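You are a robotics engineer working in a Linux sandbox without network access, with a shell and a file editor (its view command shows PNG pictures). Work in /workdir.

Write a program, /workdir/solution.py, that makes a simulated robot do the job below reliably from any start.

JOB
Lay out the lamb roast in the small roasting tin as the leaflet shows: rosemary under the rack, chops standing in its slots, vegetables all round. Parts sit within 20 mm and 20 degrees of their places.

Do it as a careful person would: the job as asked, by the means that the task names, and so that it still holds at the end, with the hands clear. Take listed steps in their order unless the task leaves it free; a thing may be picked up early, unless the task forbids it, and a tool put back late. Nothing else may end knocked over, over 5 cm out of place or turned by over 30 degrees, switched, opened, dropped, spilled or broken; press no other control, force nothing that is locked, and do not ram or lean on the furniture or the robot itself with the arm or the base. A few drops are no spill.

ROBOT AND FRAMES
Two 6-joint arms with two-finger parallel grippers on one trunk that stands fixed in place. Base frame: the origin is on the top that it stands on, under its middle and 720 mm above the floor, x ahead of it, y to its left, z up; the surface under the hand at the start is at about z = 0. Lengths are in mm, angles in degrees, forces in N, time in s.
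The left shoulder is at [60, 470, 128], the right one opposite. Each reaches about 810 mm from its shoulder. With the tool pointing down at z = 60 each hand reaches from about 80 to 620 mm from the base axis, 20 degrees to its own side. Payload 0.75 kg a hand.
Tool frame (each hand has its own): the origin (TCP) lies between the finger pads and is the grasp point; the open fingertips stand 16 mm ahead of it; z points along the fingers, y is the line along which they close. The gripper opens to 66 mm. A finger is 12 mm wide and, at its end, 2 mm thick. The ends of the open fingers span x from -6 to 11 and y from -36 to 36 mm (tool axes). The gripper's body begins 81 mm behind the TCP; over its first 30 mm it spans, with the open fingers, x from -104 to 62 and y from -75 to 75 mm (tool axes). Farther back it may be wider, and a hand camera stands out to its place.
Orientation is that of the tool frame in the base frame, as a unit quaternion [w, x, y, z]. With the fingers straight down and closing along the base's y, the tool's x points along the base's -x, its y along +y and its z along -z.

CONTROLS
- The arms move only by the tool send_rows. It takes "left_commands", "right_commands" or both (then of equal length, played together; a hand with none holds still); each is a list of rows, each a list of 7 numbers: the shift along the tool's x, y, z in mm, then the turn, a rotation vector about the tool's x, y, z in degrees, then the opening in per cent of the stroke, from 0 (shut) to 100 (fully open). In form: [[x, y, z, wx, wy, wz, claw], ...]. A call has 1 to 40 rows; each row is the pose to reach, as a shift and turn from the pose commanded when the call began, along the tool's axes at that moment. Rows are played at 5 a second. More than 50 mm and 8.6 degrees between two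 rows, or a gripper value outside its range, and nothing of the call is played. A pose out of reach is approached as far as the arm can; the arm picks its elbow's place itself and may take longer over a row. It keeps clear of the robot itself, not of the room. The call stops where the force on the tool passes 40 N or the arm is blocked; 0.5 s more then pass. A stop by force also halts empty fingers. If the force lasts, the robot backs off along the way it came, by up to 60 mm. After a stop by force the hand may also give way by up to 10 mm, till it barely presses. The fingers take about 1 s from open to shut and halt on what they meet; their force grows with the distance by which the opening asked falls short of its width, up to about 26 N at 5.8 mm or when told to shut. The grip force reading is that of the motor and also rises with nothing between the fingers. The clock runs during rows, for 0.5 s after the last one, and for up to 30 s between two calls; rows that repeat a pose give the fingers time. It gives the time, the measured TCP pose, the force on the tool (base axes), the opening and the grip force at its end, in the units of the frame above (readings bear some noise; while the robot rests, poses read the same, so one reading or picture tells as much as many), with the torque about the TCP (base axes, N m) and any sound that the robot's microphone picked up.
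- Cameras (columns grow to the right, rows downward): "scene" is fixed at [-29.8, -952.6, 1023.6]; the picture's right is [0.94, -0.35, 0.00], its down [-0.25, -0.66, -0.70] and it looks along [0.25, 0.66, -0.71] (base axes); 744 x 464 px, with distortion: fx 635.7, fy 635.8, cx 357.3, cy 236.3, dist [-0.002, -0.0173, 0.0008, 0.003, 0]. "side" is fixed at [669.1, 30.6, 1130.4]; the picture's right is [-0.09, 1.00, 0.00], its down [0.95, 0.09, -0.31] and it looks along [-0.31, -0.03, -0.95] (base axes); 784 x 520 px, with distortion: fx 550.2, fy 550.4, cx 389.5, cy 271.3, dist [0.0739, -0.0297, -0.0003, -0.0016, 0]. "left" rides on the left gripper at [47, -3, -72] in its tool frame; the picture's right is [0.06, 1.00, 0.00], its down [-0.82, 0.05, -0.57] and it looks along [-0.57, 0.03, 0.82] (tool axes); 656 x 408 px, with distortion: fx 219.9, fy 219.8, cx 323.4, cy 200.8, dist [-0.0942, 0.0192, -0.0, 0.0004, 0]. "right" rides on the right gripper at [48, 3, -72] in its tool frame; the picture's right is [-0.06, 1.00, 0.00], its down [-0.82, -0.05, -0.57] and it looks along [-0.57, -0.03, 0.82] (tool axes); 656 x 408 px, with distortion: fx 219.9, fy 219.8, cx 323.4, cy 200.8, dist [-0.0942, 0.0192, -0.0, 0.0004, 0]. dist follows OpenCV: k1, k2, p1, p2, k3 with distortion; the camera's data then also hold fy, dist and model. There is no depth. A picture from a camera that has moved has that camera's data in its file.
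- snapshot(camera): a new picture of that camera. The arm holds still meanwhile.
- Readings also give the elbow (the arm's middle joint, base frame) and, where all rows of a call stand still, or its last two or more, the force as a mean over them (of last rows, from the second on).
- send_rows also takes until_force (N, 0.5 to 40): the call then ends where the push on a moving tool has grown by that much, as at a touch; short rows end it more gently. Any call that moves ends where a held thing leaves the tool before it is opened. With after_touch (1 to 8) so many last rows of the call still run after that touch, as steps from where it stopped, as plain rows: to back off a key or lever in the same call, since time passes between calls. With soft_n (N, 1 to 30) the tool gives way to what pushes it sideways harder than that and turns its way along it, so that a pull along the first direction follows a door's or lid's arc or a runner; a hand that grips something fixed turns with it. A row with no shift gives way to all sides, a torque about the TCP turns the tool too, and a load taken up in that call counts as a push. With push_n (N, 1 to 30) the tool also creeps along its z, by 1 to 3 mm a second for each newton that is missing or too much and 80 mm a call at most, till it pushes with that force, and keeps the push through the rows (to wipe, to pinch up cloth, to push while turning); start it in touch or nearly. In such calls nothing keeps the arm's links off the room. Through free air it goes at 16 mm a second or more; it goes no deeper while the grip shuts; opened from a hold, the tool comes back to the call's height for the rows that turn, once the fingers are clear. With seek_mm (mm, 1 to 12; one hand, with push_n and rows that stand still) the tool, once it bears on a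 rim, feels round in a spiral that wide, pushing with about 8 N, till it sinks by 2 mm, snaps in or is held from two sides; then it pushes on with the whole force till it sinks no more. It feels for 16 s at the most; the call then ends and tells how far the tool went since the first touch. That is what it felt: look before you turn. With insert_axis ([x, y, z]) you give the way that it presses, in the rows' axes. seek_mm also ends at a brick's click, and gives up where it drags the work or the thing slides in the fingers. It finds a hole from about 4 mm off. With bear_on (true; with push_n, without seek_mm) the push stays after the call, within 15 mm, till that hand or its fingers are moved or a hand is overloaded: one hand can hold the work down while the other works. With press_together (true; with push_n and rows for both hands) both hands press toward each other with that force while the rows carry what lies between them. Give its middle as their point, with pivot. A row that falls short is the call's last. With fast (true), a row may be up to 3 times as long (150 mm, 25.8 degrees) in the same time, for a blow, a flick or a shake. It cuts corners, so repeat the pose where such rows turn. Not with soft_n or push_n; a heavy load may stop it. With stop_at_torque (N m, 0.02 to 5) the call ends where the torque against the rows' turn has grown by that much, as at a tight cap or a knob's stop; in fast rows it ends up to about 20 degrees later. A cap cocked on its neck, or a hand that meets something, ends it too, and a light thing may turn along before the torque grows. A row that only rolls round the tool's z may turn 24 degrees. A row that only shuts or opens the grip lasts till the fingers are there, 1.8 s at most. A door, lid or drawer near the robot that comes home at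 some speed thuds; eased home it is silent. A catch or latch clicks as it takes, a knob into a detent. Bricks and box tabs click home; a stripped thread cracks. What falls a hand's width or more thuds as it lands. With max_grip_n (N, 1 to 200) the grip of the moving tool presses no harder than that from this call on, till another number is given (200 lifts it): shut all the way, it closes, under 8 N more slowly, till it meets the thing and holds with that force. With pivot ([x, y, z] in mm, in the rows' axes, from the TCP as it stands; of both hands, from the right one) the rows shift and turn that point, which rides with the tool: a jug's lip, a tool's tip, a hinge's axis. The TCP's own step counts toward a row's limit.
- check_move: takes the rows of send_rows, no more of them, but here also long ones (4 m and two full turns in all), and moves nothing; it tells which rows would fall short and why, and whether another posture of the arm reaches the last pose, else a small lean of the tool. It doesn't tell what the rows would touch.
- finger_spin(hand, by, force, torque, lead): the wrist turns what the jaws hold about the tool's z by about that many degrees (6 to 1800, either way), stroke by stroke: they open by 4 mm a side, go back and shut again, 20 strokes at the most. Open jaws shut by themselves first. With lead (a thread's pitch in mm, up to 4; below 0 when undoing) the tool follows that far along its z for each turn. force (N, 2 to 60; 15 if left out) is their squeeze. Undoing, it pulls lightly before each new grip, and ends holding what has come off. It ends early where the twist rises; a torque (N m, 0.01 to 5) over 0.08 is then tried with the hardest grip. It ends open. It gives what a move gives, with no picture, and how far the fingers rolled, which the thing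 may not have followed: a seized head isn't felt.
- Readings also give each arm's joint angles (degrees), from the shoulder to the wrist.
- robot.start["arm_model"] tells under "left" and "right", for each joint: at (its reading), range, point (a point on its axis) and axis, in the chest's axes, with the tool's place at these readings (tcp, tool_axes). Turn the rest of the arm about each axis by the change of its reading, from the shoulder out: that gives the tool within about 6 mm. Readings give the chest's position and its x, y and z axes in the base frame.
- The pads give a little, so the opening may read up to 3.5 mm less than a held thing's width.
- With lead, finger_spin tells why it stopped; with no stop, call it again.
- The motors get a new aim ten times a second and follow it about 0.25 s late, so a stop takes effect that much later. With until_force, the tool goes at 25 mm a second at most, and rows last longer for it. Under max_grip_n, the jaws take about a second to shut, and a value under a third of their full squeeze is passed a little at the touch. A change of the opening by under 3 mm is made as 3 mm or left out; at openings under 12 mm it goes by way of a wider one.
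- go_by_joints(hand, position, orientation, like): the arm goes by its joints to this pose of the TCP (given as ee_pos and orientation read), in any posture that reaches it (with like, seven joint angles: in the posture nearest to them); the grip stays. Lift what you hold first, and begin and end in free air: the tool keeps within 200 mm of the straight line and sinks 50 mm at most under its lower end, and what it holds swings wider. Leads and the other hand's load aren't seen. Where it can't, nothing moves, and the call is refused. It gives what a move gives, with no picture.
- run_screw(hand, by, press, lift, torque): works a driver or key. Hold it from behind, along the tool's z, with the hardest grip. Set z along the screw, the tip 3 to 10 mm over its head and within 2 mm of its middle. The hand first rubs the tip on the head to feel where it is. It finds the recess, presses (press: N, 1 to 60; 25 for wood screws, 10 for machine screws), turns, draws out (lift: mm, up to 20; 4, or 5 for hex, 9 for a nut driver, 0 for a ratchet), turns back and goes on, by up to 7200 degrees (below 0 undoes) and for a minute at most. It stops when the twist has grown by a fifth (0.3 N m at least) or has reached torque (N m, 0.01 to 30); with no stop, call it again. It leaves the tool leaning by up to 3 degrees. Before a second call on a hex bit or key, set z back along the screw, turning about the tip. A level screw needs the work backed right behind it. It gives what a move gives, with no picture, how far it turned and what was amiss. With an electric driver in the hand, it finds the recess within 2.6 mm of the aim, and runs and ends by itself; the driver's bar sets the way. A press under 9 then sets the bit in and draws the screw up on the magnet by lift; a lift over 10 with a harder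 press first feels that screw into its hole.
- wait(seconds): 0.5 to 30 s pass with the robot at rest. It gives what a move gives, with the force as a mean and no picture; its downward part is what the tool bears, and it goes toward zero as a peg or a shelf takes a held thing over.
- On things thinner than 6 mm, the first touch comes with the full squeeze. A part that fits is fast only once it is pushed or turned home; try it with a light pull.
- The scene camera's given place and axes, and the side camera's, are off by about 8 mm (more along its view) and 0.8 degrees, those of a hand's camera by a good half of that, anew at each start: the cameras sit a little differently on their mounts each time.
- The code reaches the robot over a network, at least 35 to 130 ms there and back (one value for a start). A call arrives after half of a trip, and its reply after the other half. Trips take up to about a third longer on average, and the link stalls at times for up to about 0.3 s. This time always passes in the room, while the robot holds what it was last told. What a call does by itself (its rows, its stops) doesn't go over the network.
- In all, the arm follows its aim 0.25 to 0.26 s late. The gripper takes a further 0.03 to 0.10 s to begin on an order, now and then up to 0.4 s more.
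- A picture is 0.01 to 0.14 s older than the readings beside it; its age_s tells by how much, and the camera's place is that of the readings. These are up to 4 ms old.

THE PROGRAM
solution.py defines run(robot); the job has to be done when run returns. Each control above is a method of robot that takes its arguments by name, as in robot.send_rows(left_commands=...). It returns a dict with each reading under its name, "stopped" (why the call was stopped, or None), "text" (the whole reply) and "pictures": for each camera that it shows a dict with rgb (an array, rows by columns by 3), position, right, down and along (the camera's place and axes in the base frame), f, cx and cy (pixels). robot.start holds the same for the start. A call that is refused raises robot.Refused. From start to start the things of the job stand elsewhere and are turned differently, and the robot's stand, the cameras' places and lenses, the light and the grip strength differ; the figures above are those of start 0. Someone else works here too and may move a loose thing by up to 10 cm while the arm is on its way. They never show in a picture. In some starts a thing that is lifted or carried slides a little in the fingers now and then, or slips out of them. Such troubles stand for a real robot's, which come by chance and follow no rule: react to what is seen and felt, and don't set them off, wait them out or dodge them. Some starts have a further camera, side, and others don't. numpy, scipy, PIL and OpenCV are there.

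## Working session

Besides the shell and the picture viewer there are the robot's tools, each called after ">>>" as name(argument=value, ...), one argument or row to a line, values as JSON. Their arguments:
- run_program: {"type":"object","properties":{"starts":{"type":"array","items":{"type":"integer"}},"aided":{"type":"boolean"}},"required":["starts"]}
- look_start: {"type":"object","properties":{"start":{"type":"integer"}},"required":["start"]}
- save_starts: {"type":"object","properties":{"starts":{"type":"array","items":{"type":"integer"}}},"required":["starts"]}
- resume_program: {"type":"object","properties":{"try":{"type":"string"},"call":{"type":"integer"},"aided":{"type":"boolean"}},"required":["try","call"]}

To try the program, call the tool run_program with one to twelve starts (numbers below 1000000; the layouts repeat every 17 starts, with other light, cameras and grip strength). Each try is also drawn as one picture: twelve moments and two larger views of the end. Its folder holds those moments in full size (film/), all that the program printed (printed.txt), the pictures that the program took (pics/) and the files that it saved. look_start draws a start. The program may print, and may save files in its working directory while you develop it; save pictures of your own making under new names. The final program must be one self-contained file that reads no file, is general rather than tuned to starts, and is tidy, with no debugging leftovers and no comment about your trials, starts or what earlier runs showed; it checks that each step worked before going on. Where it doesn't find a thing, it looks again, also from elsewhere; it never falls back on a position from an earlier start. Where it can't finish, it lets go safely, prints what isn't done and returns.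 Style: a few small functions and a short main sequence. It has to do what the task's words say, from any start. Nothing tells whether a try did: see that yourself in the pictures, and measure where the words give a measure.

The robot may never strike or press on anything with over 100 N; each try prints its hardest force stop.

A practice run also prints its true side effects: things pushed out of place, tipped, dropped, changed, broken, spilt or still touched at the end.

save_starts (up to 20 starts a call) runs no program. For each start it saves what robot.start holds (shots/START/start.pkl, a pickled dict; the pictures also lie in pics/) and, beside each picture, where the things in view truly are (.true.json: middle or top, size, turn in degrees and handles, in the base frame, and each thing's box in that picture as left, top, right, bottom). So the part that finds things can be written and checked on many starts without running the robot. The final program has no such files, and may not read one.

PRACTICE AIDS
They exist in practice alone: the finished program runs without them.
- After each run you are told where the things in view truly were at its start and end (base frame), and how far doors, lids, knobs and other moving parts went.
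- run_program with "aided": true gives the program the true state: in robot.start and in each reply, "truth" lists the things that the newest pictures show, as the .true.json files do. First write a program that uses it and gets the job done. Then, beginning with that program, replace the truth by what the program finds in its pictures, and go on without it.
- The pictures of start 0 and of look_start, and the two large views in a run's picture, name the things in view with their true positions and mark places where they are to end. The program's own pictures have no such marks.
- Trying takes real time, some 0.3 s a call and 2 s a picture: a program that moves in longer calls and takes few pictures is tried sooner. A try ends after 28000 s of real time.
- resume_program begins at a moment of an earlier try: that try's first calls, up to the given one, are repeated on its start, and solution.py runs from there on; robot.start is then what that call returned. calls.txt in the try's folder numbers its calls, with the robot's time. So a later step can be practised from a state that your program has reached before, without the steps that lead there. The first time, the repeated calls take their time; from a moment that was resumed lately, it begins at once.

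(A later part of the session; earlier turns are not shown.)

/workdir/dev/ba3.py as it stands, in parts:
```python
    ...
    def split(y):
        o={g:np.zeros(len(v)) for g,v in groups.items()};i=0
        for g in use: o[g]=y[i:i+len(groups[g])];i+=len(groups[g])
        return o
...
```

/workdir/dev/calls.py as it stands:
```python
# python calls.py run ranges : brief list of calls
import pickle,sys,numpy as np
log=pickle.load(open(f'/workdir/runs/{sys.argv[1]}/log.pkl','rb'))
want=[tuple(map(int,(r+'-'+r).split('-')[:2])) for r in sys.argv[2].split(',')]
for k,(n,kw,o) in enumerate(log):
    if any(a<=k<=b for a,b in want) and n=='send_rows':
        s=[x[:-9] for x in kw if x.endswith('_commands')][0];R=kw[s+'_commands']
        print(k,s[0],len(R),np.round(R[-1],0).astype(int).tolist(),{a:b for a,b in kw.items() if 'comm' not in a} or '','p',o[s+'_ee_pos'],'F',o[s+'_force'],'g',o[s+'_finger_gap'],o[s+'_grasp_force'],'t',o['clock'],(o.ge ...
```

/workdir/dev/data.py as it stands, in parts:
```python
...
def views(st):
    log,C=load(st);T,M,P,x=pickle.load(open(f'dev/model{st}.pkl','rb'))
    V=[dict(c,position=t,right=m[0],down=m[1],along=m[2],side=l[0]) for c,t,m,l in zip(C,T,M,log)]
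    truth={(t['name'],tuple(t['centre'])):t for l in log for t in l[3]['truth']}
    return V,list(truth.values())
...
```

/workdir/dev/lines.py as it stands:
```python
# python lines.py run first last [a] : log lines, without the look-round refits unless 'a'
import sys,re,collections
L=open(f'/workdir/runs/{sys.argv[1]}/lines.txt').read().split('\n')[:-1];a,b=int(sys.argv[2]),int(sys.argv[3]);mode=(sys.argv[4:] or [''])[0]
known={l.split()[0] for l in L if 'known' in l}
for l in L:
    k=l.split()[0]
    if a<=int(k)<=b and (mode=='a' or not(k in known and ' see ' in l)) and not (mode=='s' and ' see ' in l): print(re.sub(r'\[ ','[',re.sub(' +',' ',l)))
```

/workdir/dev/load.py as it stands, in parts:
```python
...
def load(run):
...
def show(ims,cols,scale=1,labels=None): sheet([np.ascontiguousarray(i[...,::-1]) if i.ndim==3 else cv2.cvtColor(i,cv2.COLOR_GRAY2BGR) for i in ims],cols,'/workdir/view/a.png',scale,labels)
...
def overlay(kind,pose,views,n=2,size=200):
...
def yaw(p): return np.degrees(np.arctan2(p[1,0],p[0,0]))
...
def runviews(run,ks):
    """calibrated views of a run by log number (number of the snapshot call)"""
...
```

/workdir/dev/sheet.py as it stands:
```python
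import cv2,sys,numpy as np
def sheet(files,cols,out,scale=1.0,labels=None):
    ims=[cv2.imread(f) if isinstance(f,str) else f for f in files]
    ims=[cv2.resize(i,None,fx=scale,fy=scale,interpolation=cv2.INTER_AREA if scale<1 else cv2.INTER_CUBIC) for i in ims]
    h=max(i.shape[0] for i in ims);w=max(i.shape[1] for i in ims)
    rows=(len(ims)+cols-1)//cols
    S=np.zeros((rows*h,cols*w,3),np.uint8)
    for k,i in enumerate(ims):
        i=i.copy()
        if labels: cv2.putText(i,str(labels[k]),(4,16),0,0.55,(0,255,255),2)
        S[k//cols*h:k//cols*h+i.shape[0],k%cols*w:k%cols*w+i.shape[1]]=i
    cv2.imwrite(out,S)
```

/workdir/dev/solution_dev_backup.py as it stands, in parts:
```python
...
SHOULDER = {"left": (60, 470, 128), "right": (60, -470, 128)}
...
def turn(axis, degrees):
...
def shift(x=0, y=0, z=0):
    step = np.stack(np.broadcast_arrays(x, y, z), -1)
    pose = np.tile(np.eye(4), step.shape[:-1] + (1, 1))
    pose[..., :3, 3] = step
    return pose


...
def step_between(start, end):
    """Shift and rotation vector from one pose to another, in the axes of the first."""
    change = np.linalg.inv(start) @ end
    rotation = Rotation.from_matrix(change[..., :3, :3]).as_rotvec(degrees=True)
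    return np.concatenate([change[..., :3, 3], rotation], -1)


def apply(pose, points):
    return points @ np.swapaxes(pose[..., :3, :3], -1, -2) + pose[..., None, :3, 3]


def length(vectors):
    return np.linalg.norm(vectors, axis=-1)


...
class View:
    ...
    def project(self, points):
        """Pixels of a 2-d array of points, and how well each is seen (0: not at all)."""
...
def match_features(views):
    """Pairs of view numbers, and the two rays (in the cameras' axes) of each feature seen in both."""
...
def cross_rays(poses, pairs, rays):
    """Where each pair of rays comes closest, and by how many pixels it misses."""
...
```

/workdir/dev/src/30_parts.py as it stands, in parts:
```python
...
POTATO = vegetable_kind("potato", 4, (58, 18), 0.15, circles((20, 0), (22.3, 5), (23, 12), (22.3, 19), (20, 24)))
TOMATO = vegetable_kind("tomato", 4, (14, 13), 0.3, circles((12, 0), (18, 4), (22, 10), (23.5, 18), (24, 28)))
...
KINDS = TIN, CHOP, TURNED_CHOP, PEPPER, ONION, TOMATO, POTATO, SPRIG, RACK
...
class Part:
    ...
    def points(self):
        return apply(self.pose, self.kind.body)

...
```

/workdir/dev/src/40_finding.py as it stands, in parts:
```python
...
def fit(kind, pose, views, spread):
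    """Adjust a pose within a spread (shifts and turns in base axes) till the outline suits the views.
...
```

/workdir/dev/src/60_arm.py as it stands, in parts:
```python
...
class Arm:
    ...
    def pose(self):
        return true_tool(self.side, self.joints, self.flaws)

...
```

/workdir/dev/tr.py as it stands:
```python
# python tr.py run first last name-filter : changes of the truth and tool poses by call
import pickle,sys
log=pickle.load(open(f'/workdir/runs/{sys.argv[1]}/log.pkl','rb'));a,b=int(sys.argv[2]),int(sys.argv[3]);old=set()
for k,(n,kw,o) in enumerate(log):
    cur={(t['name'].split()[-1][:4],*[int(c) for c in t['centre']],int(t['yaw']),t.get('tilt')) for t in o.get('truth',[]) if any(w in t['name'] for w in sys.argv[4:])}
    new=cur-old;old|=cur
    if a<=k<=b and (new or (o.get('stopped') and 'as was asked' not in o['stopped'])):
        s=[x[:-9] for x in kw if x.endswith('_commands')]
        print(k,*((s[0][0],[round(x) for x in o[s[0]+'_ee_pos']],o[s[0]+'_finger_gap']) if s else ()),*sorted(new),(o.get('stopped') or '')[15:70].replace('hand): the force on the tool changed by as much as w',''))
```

View /workdir/runs/017_start55/film.png

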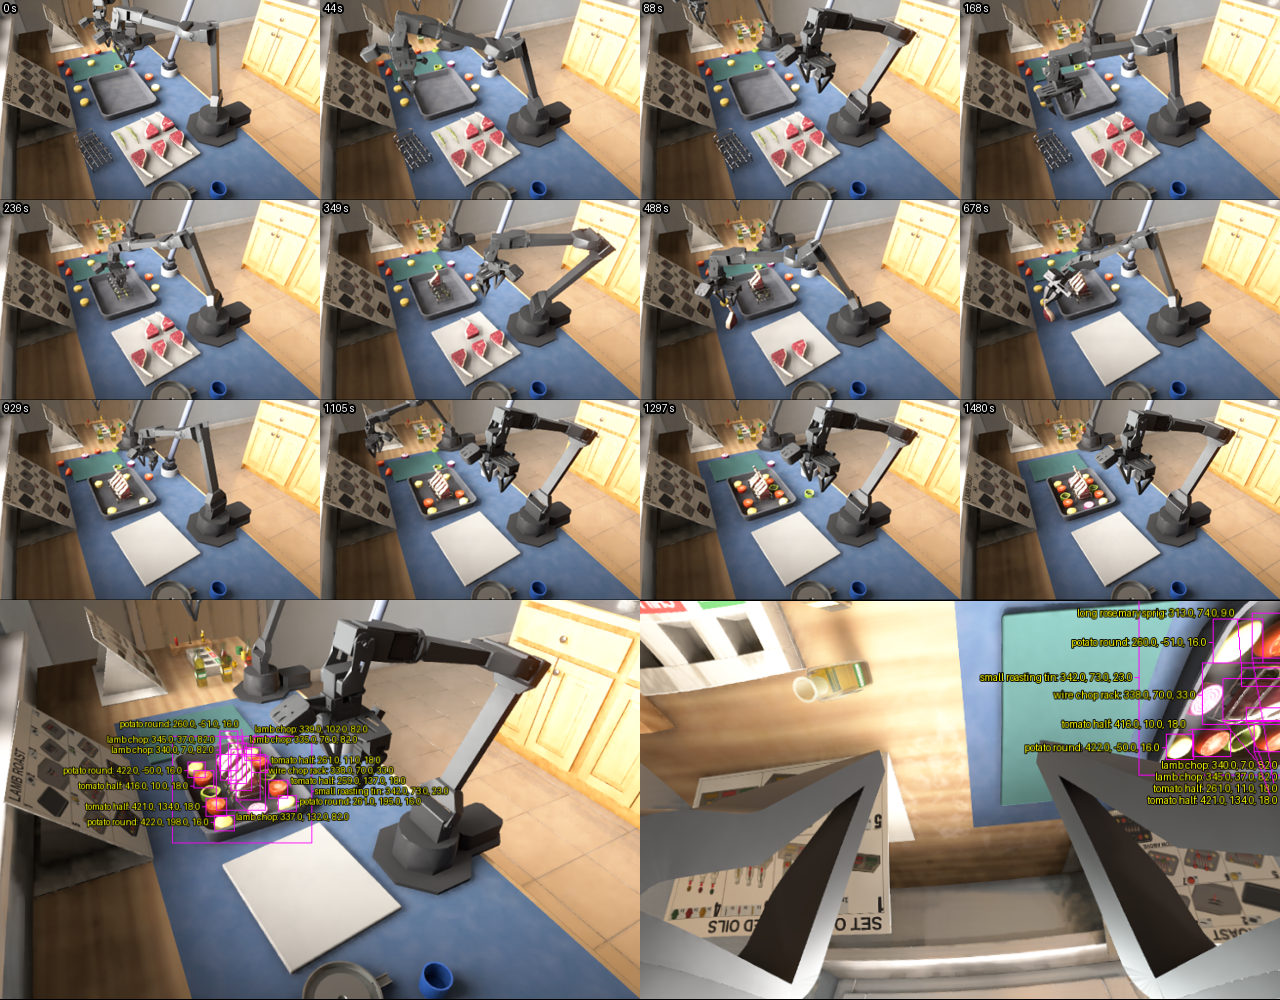

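```bash
cd /workdir/dev; cat > ov.py <<'E'
# python ov.py run kind x,y,z[,yaw] k1 k2 ... : raw picture and overlay of the fit near a pose
exec(open('load.py').read())
run,kn=sys.argv[1:3];p=list(map(float,sys.argv[3].split(',')))+[0];ks=list(map(int,sys.argv[4:]));kind=globals()[kn]
V,log,S=runviews(run,ks);out=[]
for k in ks:
    v=V[k];P=shift(*p[:3])@turn(Z,p[3])@kind.rest;f=fit(kind,P,[v],(3,3,1.2,0,0,kind.play));print(k,f.belief,f.pose[:3,3],yaw(f.pose),'cam',v.pose[:3,3],[(t['centre'],t['yaw'],t['tilt']) for t in v.truth if kind.name in t['name'].split() and length(np.array(t['centre'])[:2]-p[:2])<70])
    out+=[cv2.resize(v.rgb,(482,300))]+[cv2.copyMakeBorder(o,0,0,0,182,0) for o in overlay(kind,P,[v],1,300)+overlay(kind,f.pose,[v],1,300)]
show(out,3,1)
E
python ov.py 017_start51 POTATO 438.7,-225.1,14.5 612 614; python lines.py 017_start51 0 60 | head -3; python tr.py 017_start51 600 645 potato
```

```text
612 0.6757276499265168 [ 425.71 -229.17   12.58] -2.3757354846097174 cam [ 475.41 -137.01  262.45] [([433.0, -231.0, 24.0], -164.0, 0)]
614 0.778074912915059 [ 437.74 -224.27   16.52] 0.5858925052620587 cam [ 374.85 -198.91  169.66] [([433.0, -231.0, 24.0], -164.0, 0)]
50 found ti60 ch51 ch53 ch51 ch50 ch47 pe66 pe56 on78 on67 to80 to72 to72 to73 po67 po64 po64 po62 sp30 sp25 ra29
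50 sprig left 0.1 [536.4 296.1 3.6] -> [254.3 78.8 4.1] lean 0 0
52 see sprig 0.41 [-1.5 -0.8 -0.8 1.6] at [531.8 300.3 -2.2]
600 r [380, -27, 65] 44.8 ('roun', 377, -16, 53, 112, 1) 
601 r [380, -28, 58] 44.8 ('roun', 376, -16, 45, 112, 1) 
602 r [380, -28, 45] 44.8 ('roun', 376, -17, 32, 112, 0) 
603 r [380, -28, 33] 44.8 ('roun', 376, -17, 21, 112, 0) 
604 r [380, -30, 29] 44.8 ('roun', 376, -18, 17, 112, 1) 
605 r [380, -29, 28] 44.8 ('roun', 376, -17, 16, 112, 0) 
606 r [381, -28, 24] 45.0 ('roun', 377, -16, 16, 113, 0) 
608 r [377, -30, 74] 57.0 ('roun', 376, -17, 16, 113, 0) 
620 r [417, -244, 41] 66.0 ('roun', 432, -231, 24, -163, 0) 
621 r [419, -243, 38] 66.0 ('roun', 432, -232, 24, -163, 0) 
623 r [419, -244, 32] 43.7 ('roun', 428, -240, 24, -162, 0) 
624 r [416, -244, 82] 43.7 ('roun', 425, -242, 74, -162, 2) 
625 r [145, 136, 149] 43.7 ('roun', 134, 157, 140, -24, 7) 
627 r [146, 134, 94] 43.7 ('roun', 135, 154, 83, -24, 2) 
628 r [145, 133, 79] 43.7 ('roun', 134, 152, 67, -24, 1) 
629 r [145, 133, 68] 43.7 ('roun', 134, 153, 56, -24, 1) 
630 r [145, 131, 48] 43.7 ('roun', 134, 151, 37, -24, 1) 
631 r [146, 134, 52] 43.7 ('roun', 135, 154, 41, -24, 0) 
632 r [144, 133, 44] 43.7 ('roun', 133, 153, 33, -24, 0) 
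633 r [144, 135, 48] 43.7 ('roun', 132, 155, 37, -24, 1) 
634 r [145, 135, 41] 43.7 ('roun', 133, 155, 30, -24, 1) 
635 r [146, 133, 27] 43.7 ('roun', 134, 153, 16, -24, 0) 
637 r [146, 134, 24] 43.1 ('roun', 134, 155, 16, -23, 0) 
```

View /workdir/view/a.png

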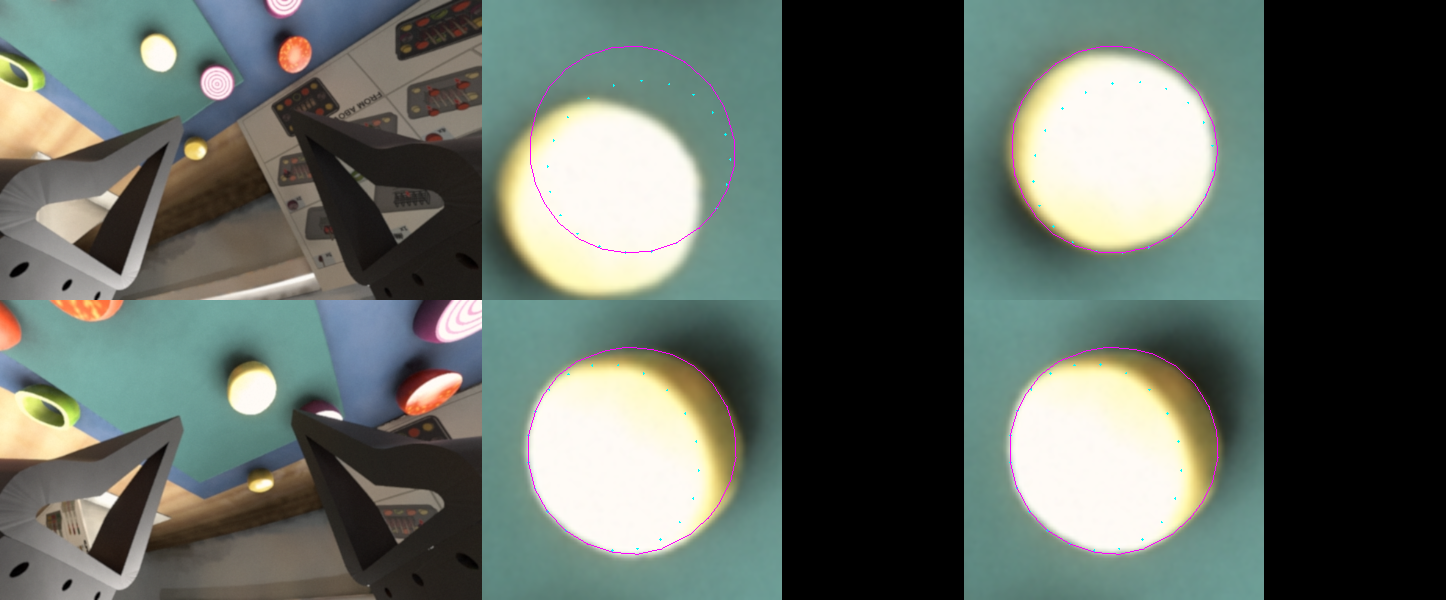

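```bash
cd /workdir/dev; python calls.py 017_start51 609-615,624-639; cat > t.py <<'E'
exec(open('load.py').read())
for run in sys.argv[1:]:
    V,log,S=runviews(run,None);seat={s:np.median([v.seat for v in V.values() if v.side==s],0) for s in SHOULDER}
    D=np.array([step_between(seat[v.side],v.seat) for v in V.values()]);ks=np.array(list(V))
    print(run,len(D),'shift pct',np.percentile(length(D[:,:3]),[50,90,99,100]),'rot',np.percentile(length(D[:,3:]),[50,90,99,100]))
    for i in np.argsort(-length(D[:,3:]))[:5]: print('  ',ks[i],D[i],log[ks[i]][2]['pictures'][V[ks[i]].side].get('age_s'))
    if 612 in V: print(612,step_between(seat['right'],V[612].seat),V[612].joints,V[614].joints,{k:v for k,v in log[612][2].items() if k!='truth'})
E
python t.py 017_start51 017_start58
```

```text
609 r 13 [-45, -93, -96, -1, 11, 0, 100]  p [332.1, -107.7, 187.6] F [7.9, 9.7, 2.9] g 66.0 0.0 t 957.6 
611 r 10 [-162, 87, -20, -1, 0, -14, 100]  p [508.3, -176.4, 192.1] F [6.3, 4.2, -0.8] g 66.0 0.1 t 961.3 
613 r 13 [26, -104, 100, 0, -11, 4, 100]  p [413.7, -243.6, 105.2] F [-4.2, -3.4, 0.2] g 66.0 0.1 t 964.7 
615 r 3 [0, 4, 21, 1, 0, 1, 97]  p [418.9, -241.5, 84.7] F [-3.6, -2.9, 1.8] g 66.0 0.0 t 966.0 
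624 r 6 [-6, 0, -64, 0, 0, -1, 0]  p [416.1, -244.5, 82.1] F [-0.4, 0.8, -5.4] g 43.7 7.2 t 976.9 
625 r 26 [444, 114, -109, -28, -4, -138, 0]  p [145.1, 136.1, 148.9] F [-2.7, -10.1, -2.3] g 43.7 7.4 t 983.0 
627 r 5 [16, -1, 55, -4, 5, 1, 0]  p [146.4, 134.1, 93.5] F [0.7, 4.0, 2.3] g 43.7 7.5 t 984.7 
628 r 3 [3, 0, 13, -1, 1, 0, 0]  p [145.4, 132.7, 78.8] F [-2.6, -12.5, -1.6] g 43.7 7.8 t 985.9 
629 r 2 [0, -1, 8, 0, 0, 0, 0]  p [145.4, 133.3, 67.6] F [0.2, 6.3, 1.7] g 43.7 7.5 t 986.8 
630 r 2 [1, 0, 6, 0, 0, 0, 0]  p [145.3, 130.9, 47.9] F [5.0, 22.0, -0.1] g 43.7 7.6 t 987.8 
631 r 2 [-3, 1, -4, 0, -1, 0, 0]  p [146.0, 134.0, 52.0] F [4.1, 21.6, 0.0] g 43.7 7.9 t 988.7 
632 r 2 [2, 0, 8, 0, 0, 0, 0]  p [144.3, 133.0, 44.1] F [4.3, 21.4, -0.3] g 43.7 7.3 t 989.6 
633 r 2 [1, -1, 7, 0, 0, 0, 0]  p [143.7, 135.0, 47.7] F [-2.5, -12.2, -2.9] g 43.7 7.0 t 990.6 
634 r 3 [5, -3, 15, 0, 1, 0, 0]  p [144.6, 135.0, 40.7] F [-0.2, -1.8, 0.9] g 43.7 7.6 t 991.8 
635 r 3 [4, -1, 13, 0, 1, 1, 0]  p [145.9, 133.2, 27.0] F [1.2, 5.0, 3.9] g 43.7 7.3 t 992.9 
636 r 2 [0, 1, 2, 0, 0, 0, 0]  p [145.8, 133.3, 27.0] F [-4.2, -16.7, 0.4] g 43.7 8.0 t 993.9 
637 r 2 [1, 1, 6, 0, 0, 0, 0]  p [146.0, 134.2, 24.0] F [-1.8, -16.0, 4.0] g 43.1 4.8 t 995.3 
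638 r 1 [0, 0, 0, 0, 0, 0, 86] {'max_grip_n': 200} p [143.2, 134.7, 24.0] F [0.8, 4.3, 7.6] g 56.8 0.0 t 996.2 
639 r 8 [-14, 7, -73, 1, -2, -1, 86]  p [144.0, 135.5, 92.5] F [-2.0, -8.9, -0.7] g 57.1 0.1 t 998.4 
017_start51 255 shift pct [0.48 0.79 1.07 1.14] rot [0.13 0.19 0.23 0.28]
   175 [ 0.13 -0.64 -0.03  0.18  0.17  0.12] 0.029
   381 [ 0.33 -0.2   0.64 -0.11  0.2   0.07] 0.044
   1029 [-0.09 -0.14  0.19 -0.11  0.17  0.12] 0.042
   234 [-0.06 -0.46 -0.1   0.18  0.07  0.13] 0.038
   1320 [ 0.22 -0.24 -0.07  0.17 -0.07 -0.13] 0.026
612 [-0.44  0.17 -0.62  0.17  0.07 -0.  ] [ 31.6  51.1  15.2   4.9 116.5  69.4] [35.2 14.1 95.4 -5.9 68.9 76.6] {'stopped': None, 'text': 'taken', 'taken': '', 'pictures': {'right': {'position': array([ 477.3, -149.3,  267.6]), 'right': array([ 0.63,  0.78, -0.02]), 'down': array([ 0.68, -0.54,  0.5 ]), 'along': array([ 0.38, -0.33, -0.87]), 'f': 219.9, 'cx': 323.4, 'cy': 200.8, 'fy': 219.8, 'dist': array([-0.09,  0.02, -0.  ,  0.  ,  0.  ]), 'model': 'radial', 'age_s': 0.024}}}
017_start58 225 shift pct [0.66 0.89 1.14 1.21] rot [0.09 0.14 0.18 0.19]
   613 [ 0.16 -0.12 -0.08  0.04 -0.11  0.14] 0.044
   553 [-0.17  0.35  0.64 -0.13 -0.11 -0.07] 0.029
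   308 [ 0.57 -0.22  0.89  0.03  0.14  0.1 ] 0.048
   196 [ 0.59 -0.26 -0.4   0.1   0.02  0.14] 0.024
   880 [ 0.02 -0.5   0.02  0.1  -0.14  0.01] 0.031
```

```bash
cd /workdir/dev; cat > t_reg.py <<'E'
# error of each look against the truth: fitted vegetable positions minus truth, minus the run's median
exec(open('load.py').read())
for run in sys.argv[1:]:
    V,log,S=runviews(run,None);R=[]
    for k,v in V.items():
        if v.gap<60: continue
        E=[]
        for t in v.truth:
            kind={'potato round':POTATO,'tomato half':TOMATO}.get(t['name'])
            if not kind or t['tilt']>3 or t['foot_top_z'][0]>14: continue
            P=shift(*t['centre'][:2],t['foot_top_z'][0]);px,q=v.project(Part(kind,P).points[None])
            if q.min()<0.7: continue
            f=fit(kind,P,[v],(5,5,0.01,0,0,1))
            if f.belief>0.55: E.append((f.pose-P)[:2,3])
            if len(E)>1: break
        if E: R.append((k,v.side,v.joints,np.mean(E,0),v.pose[2,3]))
    pickle.dump(R,open(f'reg_{run}.pkl','wb'))
    for s in SHOULDER:
        own=[r for r in R if r[1]==s]
        if not own: continue
        m=np.median([r[3] for r in own],0);e=np.array([length(r[3]-m) for r in own]);print(run,s,len(own),'median',m,'err pct',np.percentile(e,[50,80,95]))
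        for i in np.argsort(-e)[:5]:
            if e[i]>4: print('    ',own[i][0],own[i][2].round(),(own[i][3]-m).round(1),'h %.0f'%own[i][4])
E
(python t_reg.py 017_start51 017_start55 017_start58 > c1.txt 2>&1 & python t_reg.py 017_start59 017_start61 017_start66 > c2.txt 2>&1; wait); cat c1.txt c2.txt
```

```text
017_start51 left 33 median [2.01 5.4 ] err pct [1.28 1.8  5.08]
     551 [ 77.  53.  23.   4.  94. -13.] [ 1.9 -6.9] h 194
     553 [ 77.  56.  27.   4.  91. -10.] [ 2.1 -6.6] h 148
017_start51 right 16 median [6.58 4.75] err pct [2.73 4.11 9.3 ]
     612 [ 32.  51.  15.   5. 116.  69.] [-14.1  -3.1] h 262
     643 [  5.  49.  24.   6. 108.  12.] [3.6 6.7] h 236
     641 [ 79.  52.  26.   8.  89. -20.] [-6.8 -2.3] h 195
     645 [16. 38. 60.  1. 76. 22.] [1.7 3.8] h 149
     527 [   2.   20.   88.    4.   73. -110.] [3.2 2.4] h 162
017_start55 left 18 median [2.07 1.74] err pct [0.71 0.96 1.27]
017_start55 right 19 median [2.26 1.63] err pct [0.67 0.9  1.35]
017_start58 left 6 median [ 0.56 -2.01] err pct [0.23 0.34 0.39]
017_start58 right 55 median [-1.35 -1.15] err pct [1.13 1.74 2.1 ]
017_start59 left 3 median [ 2.93 -1.24] err pct [0.04 0.16 0.22]
017_start59 right 50 median [ 3.82 -1.5 ] err pct [0.78 1.06 1.22]
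017_start61 left 3 median [-1.9   1.59] err pct [0.44 0.47 0.48]
017_start61 right 36 median [-1.02  1.34] err pct [1.04 1.44 2.02]
017_start66 left 7 median [-0.6   0.87] err pct [0.36 0.4  0.42]
017_start66 right 52 median [1.72 2.23] err pct [1.61 2.67 2.98]
```

```bash
cd /workdir/dev; cat > t.py <<'E'
exec(open('load.py').read())
for run in ['017_start%d'%s for s in (51,55,58,59,61,66)]:
    S=pickle.load(open(f'../runs/{run}/state.pkl','rb'));R=pickle.load(open(f'reg_{run}.pkl','rb'))
    for s in SHOULDER:
        own=[r for r in R if r[1]==s];m=np.median([r[3] for r in own],0)
        print(run,s,S['flaws'][s].round(1),[(int(r[2][2]),round(float(length(r[3]-m)),1)) for r in own if r[2][2]<36])
run='017_start51'
V,log,S=runviews(run,list(range(51))+[551,553,612,614,641,643,645,527]);ks=sorted(V);views=[V[k] for k in ks];old=[v.pose.copy() for v in views]
for v in views[:22]: print(v.k,v.side,step_between(v.pose,S['poses'][views.index(v)]).round(1),end='; ')
pairs,rays=match_features(views);print();print([int((pairs==i).any(1).sum()) for i in range(len(views))])
P=np.array(old);pts,miss=cross_rays(P,pairs,rays)
print([(ks[i],round(float(np.median(np.abs(miss[(pairs==i).any(1)]))),1)) for i in range(len(views)) if (pairs==i).any()])
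E
python t.py
```

```text
017_start51 left [ 0.3  0.2 -0.1 -3.5  1.5 -4.3  0.2 -2.5  5.6  0.2  0.4  0.1  0.2 -0.6  1.4] [(23, 7.2), (26, 7.0)]
017_start51 right [ 2.3  0.3 -0.8 -4.1 -2.2 -3.8 -3.1  1.6  0.1  0.2 -0.1 -0.  -0.2  0.6 -1.4] [(28, 0.8), (15, 14.4), (25, 7.2), (23, 7.6)]
017_start55 left [ 0.5  0.5 -0.8 -1.9  0.7  2.8  2.9  3.4 -4.4  0.2  0.5 -0.  -0.1 -0.1 -0.1] [(31, 0.5), (22, 1.2)]
017_start55 right [-0.2 -0.1  0.3  1.  -1.1  2.5 -6.9 -1.2  4.5  0.3  0.2  0.   0.1  0.1  0.1] [(19, 0.7), (23, 1.4), (21, 1.4)]
017_start58 left [-0.3  0.1 -0.4  1.2  0.3 -0.1  0.5 -2.6 -3.6  0.1 -0.6  0.   0.  -0.8 -1.4] []
017_start58 right [ 0.   0.2 -0.2 -0.9  0.8  0.1 -6.5 -0.6  1.9  0.4  0.3  0.  -0.   0.8  1.4] [(15, 2.1), (28, 1.4), (32, 1.8), (22, 2.0), (23, 1.4), (21, 1.7), (24, 1.2), (29, 2.1), (35, 2.2), (27, 1.9)]
017_start59 left [ 0.1  0.1  0.4  0.6 -2.2 -2.8  6.1  1.2 -2.9 -0.1 -0.1  0.  -0.   0.6  2.1] []
017_start59 right [-0.  -0.3  0.3 -0.3 -1.2  4.6  4.5 -0.7 -2.8  0.3  0.4  0.1  0.  -0.6 -2.1] [(33, 0.8), (24, 1.4), (34, 0.4), (28, 0.5), (32, 0.9), (28, 0.6)]
017_start61 left [ 0.6  0.3  0.1 -2.2  0.6 -3.1  2.  -1.  -2.5  0.2 -0.1  0.  -0.1 -0.3  0. ] [(19, 0.4)]
017_start61 right [ 0.   0.5 -0.5  0.6  0.4 -0.2  1.7 -1.4 -5.9  0.  -0.1 -0.   0.1  0.3 -0. ] [(28, 1.0), (32, 0.3), (30, 3.0), (26, 0.5), (33, 1.2), (14, 0.3), (21, 1.3), (30, 1.8)]
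017_start66 left [-1.   0.4 -0.4  1.4  1.9  3.6  6.9 -1.2  0.9  0.1  0.4 -0.   0.1 -0.1  2.9] []
017_start66 right [ 0.4 -0.5  0.1  0.1 -0.8 -3.6  1.2  0.4 -5.3  0.1 -0.1 -0.  -0.1  0.1 -2.9] [(27, 1.2), (17, 2.8), (33, 3.0), (33, 0.5), (27, 0.3), (27, 2.3), (27, 0.1), (27, 0.2), (31, 0.4), (30, 0.2), (18, 0.1)]
3 left [ 0.   0.3 -0.1 -0.   0.  -0. ]; 5 left [-0.2 -0.1  0.2  0.   0.  -0. ]; 7 left [ 0.1  0.2  0.1 -0.   0.   0. ]; 9 left [ 0.   0.1  0.2  0.  -0.1  0.1]; 11 left [-0.1 -0.1  0.1 -0.  -0.  -0. ]; 13 left [-0.1 -0.1  0.   0.   0.  -0. ]; 16 left [-0.2  0.3 -0.3  0.  -0.  -0.1]; 18 left [ 0.5 -0.3  0.3 -0.1 -0.   0.1]; 20 left [-0.  -0.1 -0.1  0.  -0.   0. ]; 22 left [ 0.  -0.1 -0.1 -0.   0.  -0. ]; 24 left [ 0.2  0.1 -0.  -0.   0.   0. ]; 27 right [ 0.2  0.2 -0.   0.   0.   0. ]; 29 right [-0.1  0.1 -0.3 -0.   0.1 -0. ]; 31 right [-0.  -0.2  0.2  0.   0.1  0.1]; 33 right [-0.1  0.2  0.3 -0.1 -0.   0. ]; 35 right [ 0.3  0.2 -0.4 -0.  -0.   0. ]; 37 right [-0.2 -0.  -0.3  0.1 -0.1 -0. ]; 40 right [0.4 0.1 0.1 0.  0.  0.1]; 42 right [ 0.   0.1  0.4 -0.1 -0.1  0. ]; 44 right [ 0.1  0.1 -0.2  0.   0.   0.1]; 46 right [-0.1 -0.1 -0.1  0.1 -0.   0. ]; 48 right [ 0.3 -0.1  0.3  0.   0.  -0. ]; 
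[200, 357, 24, 382, 229, 198, 54, 43, 21, 66, 95, 226, 375, 23, 248, 248, 155, 58, 41, 56, 72, 80, 0, 21, 20, 319, 13, 0, 106, 66]
[(3, 0.3), (5, 0.3), (7, 0.5), (9, 0.3), (11, 0.3), (13, 0.2), (16, 0.5), (18, 0.5), (20, 0.5), (22, 0.3), (24, 0.6), (27, 0.5), (29, 0.3), (31, 0.7), (33, 0.4), (35, 0.4), (37, 0.7), (40, 0.4), (42, 0.5), (44, 0.3), (46, 0.4), (48, 0.6), (551, 0.8), (553, 0.8), (612, 13.3), (614, 1.8), (643, 2.0), (645, 0.5)]
```

```bash
cd /workdir/dev; cat > t.py <<'E'
exec(open('load.py').read())
run='017_start51';ks=[551,553,612,614,641,643];V,log,S=runviews(run,ks);K={k.name:k for k in KINDS};out=[]
for k in ks:
    v=V[k];im=v.rgb.copy()
    for n,p,b in S['first']:
        if n in('onion','pepper','tomato','potato','tin'):
            px,q=v.project(apply(p,K[n].edges[:,0])[None])
            for a in px[0][q[0]>0]: cv2.circle(im,tuple(int(x) for x in a),1,(0,255,0),-1)
    out.append(im)
show(out,2,1.15,[str(k) for k in ks])
E
python t.py; python calls.py 017_start51 548-554
```

```text
548 r 8 [2, 6, -74, 0, 0, -1, 86]  p [184.4, -123.4, 88.2] F [-0.5, 0.0, -5.2] g 57.1 0.0 t 845.8 
549 r 17 [333, -147, -207, 2, -7, 77, 100]  p [275.3, -472.4, 296.5] F [1.3, -0.3, -3.6] g 66.0 0.0 t 865.3 
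550 l 28 [94, -589, 178, 10, -6, 90, 100]  p [184.1, -117.5, 137.2] F [-3.9, 14.2, -3.6] g 66.0 0.1 t 871.5 
552 l 6 [7, -1, 48, 1, 3, -4, 100]  p [183.8, -120.2, 88.2] F [1.5, -3.6, 2.9] g 66.0 0.2 t 873.6 
554 l 2 [3, -2, 9, 0, 0, 0, 97]  p [181.8, -116.3, 60.7] F [4.7, -21.6, -0.1] g 66.0 0.0 t 874.7 
```

View /workdir/view/a.png

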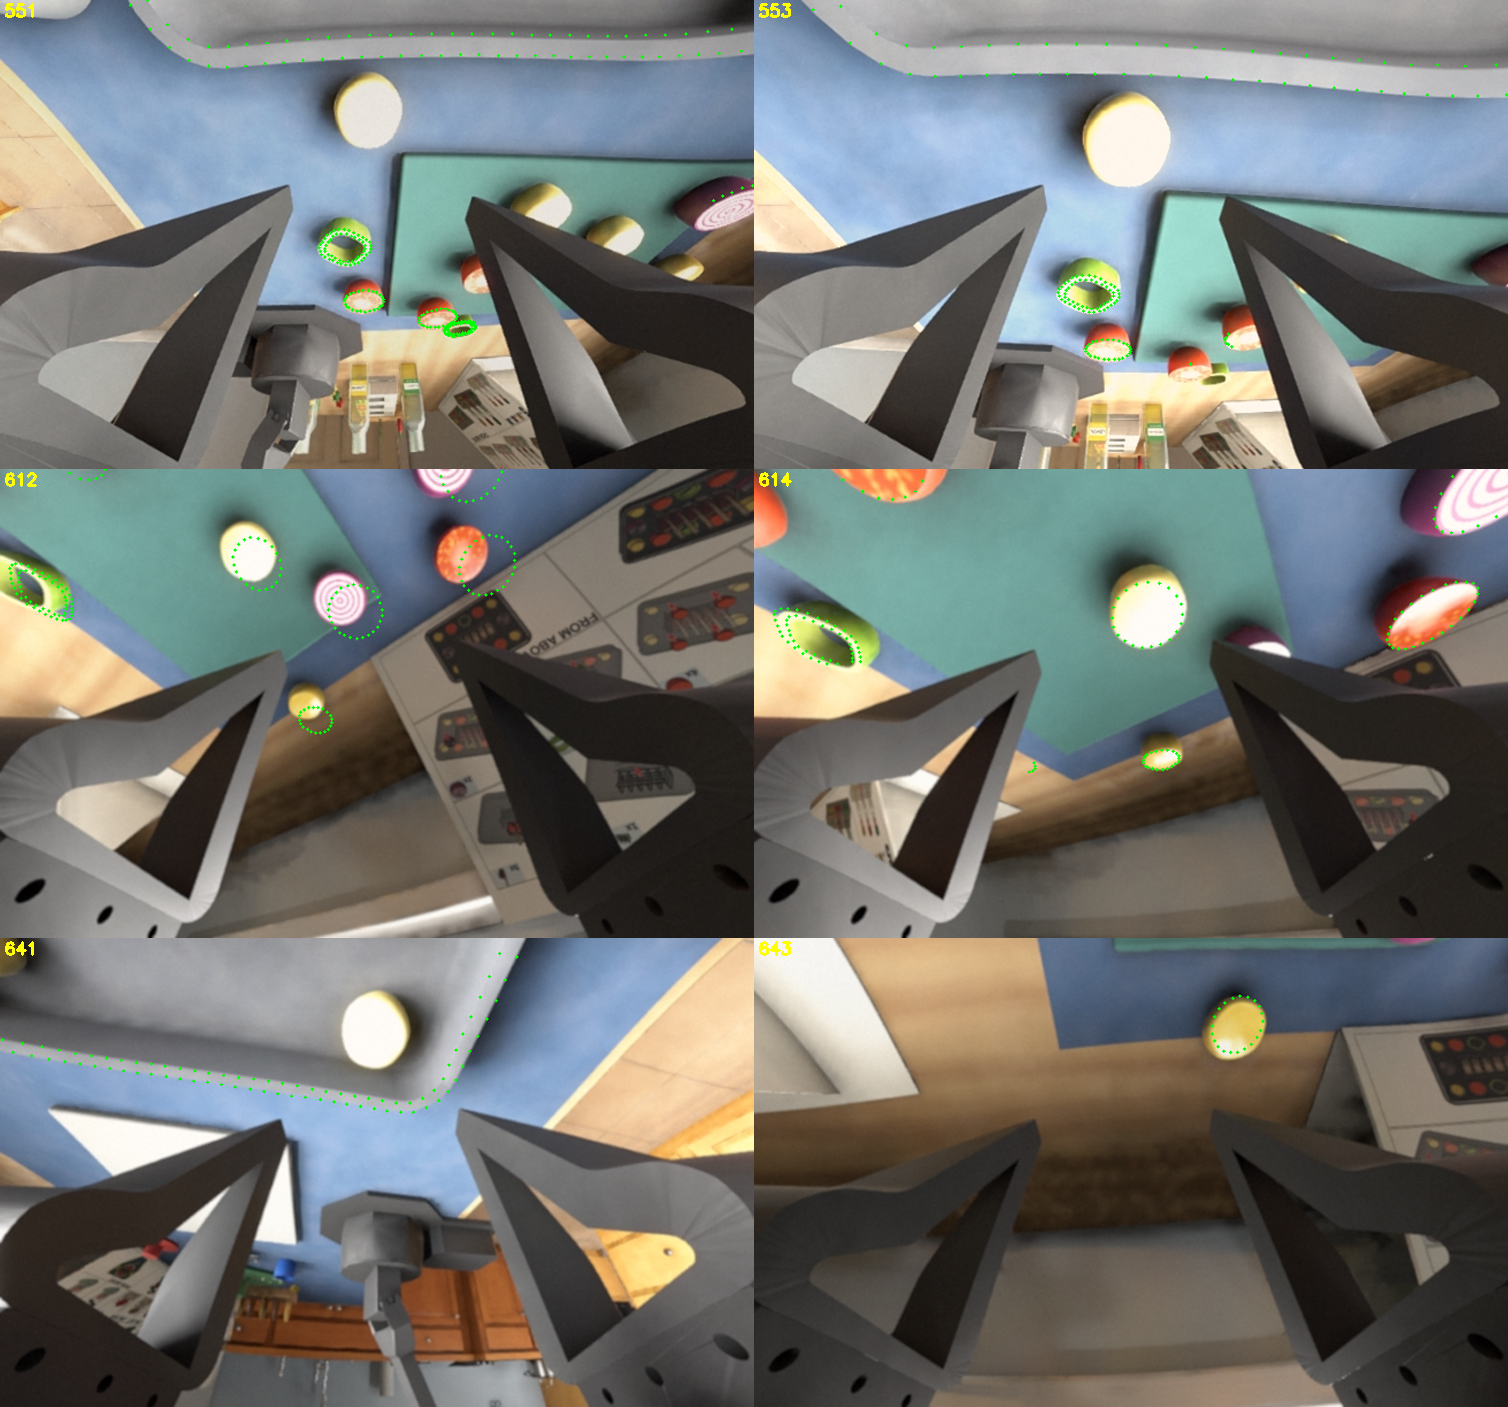

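```bash
cd /workdir/dev; python lines.py 017_start59 0 1000 | grep -E "chop|rack|SETB|known" | cut -c1-120 | head -80; python lines.py 017_start59 970 1000 a | grep -E "chop|rack|tin"
```

```text
118 rack left 0.6 [555.5 271.7 27.6] -> [386.8 -83.4 0.8] lean 20 20
120 see rack 0.31 [1.6 -3.1 0.4 -0.6] at [557.9 274.2 -5. ]
122 see rack 0.33 [0. -0.1 -0.1 0.3] at [558. 274.2 -5.1]
149 see rack 0.33 [-0.9 1.8 1.2 0.4] at [386.1 -81.6 2. ]
149 chop left 6.9 [317. 389. 22.2] -> [150. -140. 0.] lean 40 53
151 see chop 0.64 [-0.7 -1.1 0.8 0. ] at [312.8 349.8 22.9]
153 see chop 0.63 [1. 0.9 -0.4 -0. ] at [311.9 349.3 21.9]
178 chop right 0.0 [145.4 -139.2 40.2] -> [448. -84.4 26.5] lean 0 0
181 see chop 0.46 [-0.4 1.7 -0.8 -2.2] at [151.7 -139.9 -0.8]
183 see chop 0.43 [0.3 -0.3 0.9 2.1] at [151.3 -140.1 0.1]
195 see rack 0.29 [5.3 0.4 -0.2 -0.2] at [391.4 -81.5 1.8]
197 see rack 0.34 [-1.1 0.7 -0.3 0.1] at [390.3 -80.7 1.5]
211 see chop 0.35 [-0.9 -1.3 -1.2 1. ] at [451.3 -84.9 24.7]
211 chop right 7.2 [219.9 268.6 21.9] -> [170. -100. 0.] lean 50 44
213 see chop 0.53 [0.8 -0.1 2.3 0. ] at [223.3 306.6 21.1]
215 see chop 0.53 [-0.3 0.1 0.3 -0. ] at [223.5 306.3 21.4]
239 chop right 0.3 [169.5 -95.4 40.2] -> [421.3 -82.1 26. ] lean 0 0
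241 see chop 0.38 [1.3 -2.3 -0.9 -1.8] at [168.5 -97.8 -0.9]
243 see chop 0.37 [-0.8 -0.5 0.2 -0.1] at [169.3 -97.3 -0.7]
255 see rack 0.30 [-3.2 -1.3 -0.6 0.7] at [387. -81.8 0.9]
257 see rack 0.30 [1.9 -0.5 -1.1 -0.8] at [388.8 -82.4 -0.2]
271 see chop 0.24 [0.2 -1.4 -1.2 1.4] at [419.9 -85.3 23.2]
271 chop left 7.2 [298.3 270.7 22.1] -> [160. -110. 0.] lean 30 62
274 see chop 0.71 [-1.2 1. -0. -0. ] at [304.9 310.8 23.3]
276 see chop 0.71 [0.8 -0.9 0.5 0. ] at [304. 310.3 22.5]
300 chop right 0.2 [157.5 -106.1 40.2] -> [388.8 -82.4 24.3] lean 0 0
303 see chop 0.43 [-1.3 0.3 -1.4 -1.6] at [161.2 -109.6 -1.4]
305 see chop 0.39 [-0.3 -0.3 -0.4 2.2] at [161.4 -109.1 -1.7]
317 see rack 0.31 [-2. 0.9 0.2 1.1] at [386.9 -81.4 0. ]
319 see rack 0.34 [1. 0.4 -1.8 -0.1] at [387.9 -81. -1.8]
332 see chop 0.27 [2.3 -2. -0.2 1.3] at [390.2 -83.1 22.5]
332 chop left 10.9 [403.8 390.9 21.3] -> [208.1 114.2 11. ] lean 0 0
335 see chop 0.57 [-2. 0.6 0. -0. ] at [399.9 350.6 23.3]
337 see chop 0.61 [0.1 -0.3 0.3 0. ] at [400.2 350.9 23.2]
361 chop left 6.9 [246.1 127.9 11. ] -> [150. -30. 0.] lean 40 53
363 see chop 0.68 [-0.5 2.5 0.7 -0. ] at [207.5 116.8 11.5]
365 see chop 0.70 [-0.3 -1.2 0.1 0. ] at [208.1 115.7 11.8]
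389 chop right 0.1 [147.7 -26. 40.2] -> [356.9 -80. 22.7] lean 0 0
392 see chop 0.39 [0.4 0.1 -0.8 -0.8] at [149.7 -30.2 -0.8]
394 see chop 0.37 [-0.2 -0.5 -0.3 1.3] at [149.6 -29.7 -1.1]
406 see rack 0.27 [-1.1 -0.3 1.3 0.1] at [386.8 -81.2 -0.6]
408 see rack 0.34 [-0.6 0.1 0.9 -0. ] at [386.3 -81.1 0.4]
422 see chop 0.23 [1.4 -1.3 -0.5 7. ] at [356.6 -81.5 24.3]
422 chop left 11.1 [227.2 384.4 21.4] -> [265.6 129.9 11. ] lean 0 0
425 see chop 0.66 [-1.4 -1.5 0.8 0. ] at [225.4 345. 22.9]
427 see chop 0.70 [0.9 1. -0.3 -0. ] at [224.4 344.6 22. ]
451 chop left 6.8 [304.9 139.5 11. ] -> [150. -130. 0.] lean 40 53
453 see chop 0.71 [-0.5 6. 0.9 -0. ] at [264.3 135.9 11.5]
455 see chop 0.72 [0.2 -1. 0.1 0. ] at [264.7 134.9 11.3]
478 chop right 0.1 [145.5 -129. 40.2] -> [324.3 -79.3 24.9] lean 0 0
481 see chop 0.39 [1. 1. -0.2 2.3] at [150.8 -131.1 -0.2]
483 see chop 0.39 [-0.6 -0.6 0.5 -1.3] at [150.3 -130.4 0.3]
495 see rack 0.29 [0.8 0.2 0.3 -0.2] at [387. -80.9 0.7]
497 see rack 0.33 [4.2 -0.4 0.1 -1.7] at [391.3 -81.4 0.7]
510 see chop 0.29 [-0.7 1.6 -0.8 -0.6] at [328.8 -76. 24.4]
889 known ti ch ch ch pe pe on on to to to to po po po po sp sp ra
936 known ti ch ch ch pe pe on on to to to to po po po po sp sp ra
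983 known ti ch ch ch pe pe on on to to to to po po po po sp sp ra
983 see tin 0.69 [0.2 -0.1 -0.1 0. ] at [387.1 -83. -2.1]
983 see chop 0.28 [-0.1 0.6 -0.2 1.8] at [387.8 -82.7 22. ]
983 see chop 0.28 [-0.1 -0.3 -0.1 -2.1] at [328.9 -77.8 21.9]
983 see chop 0.30 [0.4 -0.2 -0.5 1. ] at [355.5 -81.9 21. ]
983 see rack 0.27 [0.4 -0.1 0.4 0. ] at [390.2 -82.9 2.5]
```

```bash
cd /workdir/dev; python lines.py 017_start66 0 1000 s | cut -c1-120 | grep -v " gap" | head -75
```

```text
50 found ti63 ch58 ch56 ch56 ch56 ch53 pe76 pe70 on72 on75 to76 to81 to70 to77 po65 po63 po66 po75 sp33 sp21 ra29
50 sprig left 0.2 [351.3 162.6 17.7] -> [326.7 -88. 1.1] lean 5 5
63 down 9.0 [0.5 -0.3 -0.4] [0.2 0.1 -0.2]
65 eased 1.4 [0.5 -0.3 -0.4]
69 SETBACK the left arm was stopped in row 5 (left hand): the held thing left the tool; the commanded pose is now the me
79 known ti ch ch ch ch ch pe pe on on to to to to po po po po sp ra sp
79 sprig left 0.2 [346.2 168.7 16.8] -> [326.4 -89.6 3.4] lean 5 5
92 down 8.9 [-0.2 0.8 -0.2] [0. -0. -0.5]
94 eased 0.7 [-0.6 1.7 0.5]
107 down 7.3 [-0.3 -0.3 0.2] [0.1 0.3 0.2]
111 sprig left 4.6 [581.5 137.2 5.5] -> [150. -20. 0.] lean 5 5
124 down 2.1 [2.2 -0.1 4. ] [0.3 -0.8 -0.2]
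137 down 7.4 [0.8 -1.1 0.7] [-0.2 -0.2 -0.1]
139 sprig right 0.3 [153.3 -16.4 5. ] -> [356.4 -89.4 3.4] lean 0 0
153 down 2.4 [0.1 -0.2 -1.1] [-0.1 0. 0. ]
167 down 13.4 [1.4 0.4 1.5] [-0.3 0.2 0.4]
171 rack left 1.3 [506.1 282.9 30.6] -> [340.4 -89.5 3.4] lean 30 30
184 down 3.9 [1.5 -1.2 1.2] [-0.1 0.4 0.5]
200 down -0.4 [0.5 -0.9 -2.1] [-0.5 0.5 0.1]
204 chop right 6.8 [151.4 183. 24.6] -> [160. -130. 0.] lean 40 53
217 down 2.4 [1.3 0.9 2.3] [0.3 -0.2 -0.2]
231 down 12.7 [0.1 2.1 -0.6] [-0.6 0.3 0.3]
233 chop right 0.0 [160.5 -125.4 40.2] -> [338.2 -152.9 27. ] lean 0 0
245 down 3.1 [0.3 -0.7 1.1] [0. 0.1 -0.1]
261 down 13.1 [-0.4 1.7 -1.7] [0.2 0.3 -0.1]
265 chop left 7.0 [336.3 302.1 24.5] -> [130. -190. 0.] lean 40 53
278 down 1.9 [0.2 -0.4 2.4] [0.1 -0.3 0. ]
292 down 5.0 [-1.5 -0.9 2.3] [-0.1 0.8 0.2]
294 chop right 0.2 [125.6 -188.6 40.2] -> [341. -120.7 26.4] lean 0 0
307 down 2.5 [0.1 -0.7 0.5] [0.1 0.2 0. ]
322 down 7.2 [-1. 0.3 -1.6] [0. 0.1 -0.1]
326 chop right 7.1 [229.7 184.9 24.9] -> [140. -80. 0.] lean 30 62
338 down 0.3 [-1.1 -0.2 -0.8] [0.5 -0.2 -0.1]
352 down 12.6 [1.9 5.2 1.4] [0.7 -0.7 0.2]
354 chop right 0.1 [142.8 -76.4 40.2] -> [337.9 -89.4 25.6] lean 0 0
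366 down 3.2 [0.2 0.2 2.9] [0.1 0.2 -0.1]
381 down 10.2 [0.6 0.2 -0.3] [-0.3 -0.2 -0. ]
385 chop left 8.5 [250. 302.8 25.1] -> [140. -120. 0.] lean 30 62
398 down 13.4 [0.8 0.3 2.6] [-0.2 -0.3 -0.2]
399 eased 2.8 [0.7 0.4 2.5]
413 down 10.6 [0.5 -2.4 3.4] [0.3 1.4 -0.1]
415 chop right 0.5 [136.5 -117. 40.2] -> [338.2 -57.6 24.7] lean 10 10
428 down 2.8 [0.8 0.3 1.1] [-0. -0. -0.1]
444 down 9.3 [-0.3 0.7 -2.9] [-0.2 -0. -0.2]
448 chop left 11.2 [159.8 298.3 25.1] -> [504.2 416.9 11. ] lean 10 10
461 down 1.5 [0.8 -0.3 1.2] [0. -0.1 0.2]
475 down 18.8 [0.1 1. -1. ] [0. -0. -0.1]
477 chop left 6.9 [476.8 387.1 11. ] -> [150. -10. 0.] lean 40 53
489 down 2.2 [0.4 0.1 1.4] [0.2 -0. 0.1]
502 down 7.8 [0.2 0. 2.9] [-0.1 -0.9 -0.3]
504 chop right 0.2 [147.8 -5.9 40.2] -> [337.8 -25.2 25.2] lean 0 0
517 down 2.1 [0.3 1. 1.2] [-0.1 0.2 -0. ]
533 down 9.2 [-1. 1.2 -1. ] [-0.3 0.1 -0.3]
537 potato right 0.3 [519. -198.7 13. ] -> [259.8 32. 3.4] lean 5 5
549 down 2.5 [-0.8 -0.7 0.8] [0.2 -0.2 -0.1]
564 down 9.3 [-0.2 0.2 1.2] [0.4 -0.2 -0.2]
568 potato right 0.2 [545. -332.7 19. ] -> [419.8 32.9 3.4] lean 7 15
580 down 2.3 [-0.5 -0. -1.1] [-0. -0.1 -0.3]
595 down 7.9 [1.9 1.6 -0.6] [0. -0.5 0.3]
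599 potato right 0.3 [331.7 -489.9 22.4] -> [261.1 -212. 3.4] lean 5 5
611 down 2.7 [0.9 -0. 1.5] [0.2 0.3 -0. ]
624 down 7.3 [-0.1 0.8 1.9] [-0.3 0.2 -0.1]
628 potato right 0.2 [274.8 -580.7 10.7] -> [421.1 -211.1 3.4] lean 10 10
640 down 3.9 [0.1 0. 0.7] [-0.1 -0.1 0.1]
654 down 7.6 [0.4 0.3 -0.1] [-0.2 0.1 -0. ]
658 tomato right 0.1 [457.1 -314.9 24.7] -> [260.1 -29. 3.4] lean 5 5
670 down 1.9 [0.7 -0.4 -0.8] [-0.3 -0. 0.2]
686 down 6.0 [-0.1 0.6 -5.6] [0.2 -0.1 0.5]
690 tomato right 0.0 [456.5 -589.9 12.4] -> [420.1 -28.1 3.4] lean 0 0
702 down 3.7 [0.6 -0.4 0.7] [0.2 0.1 -0.4]
719 down 6.2 [1.2 0.4 -5.2] [0.2 0.1 0.1]
721 SETBACK the tin is not where it was
732 known ti ch ch ch ch pe pe on on to to to to po po po po sp ra sp ch
732 chop left 177.3 [471.4 460.3 20.1] -> [458.7 420.4 11. ] lean 24 20
734 SETBACK the chop is not where it was
```

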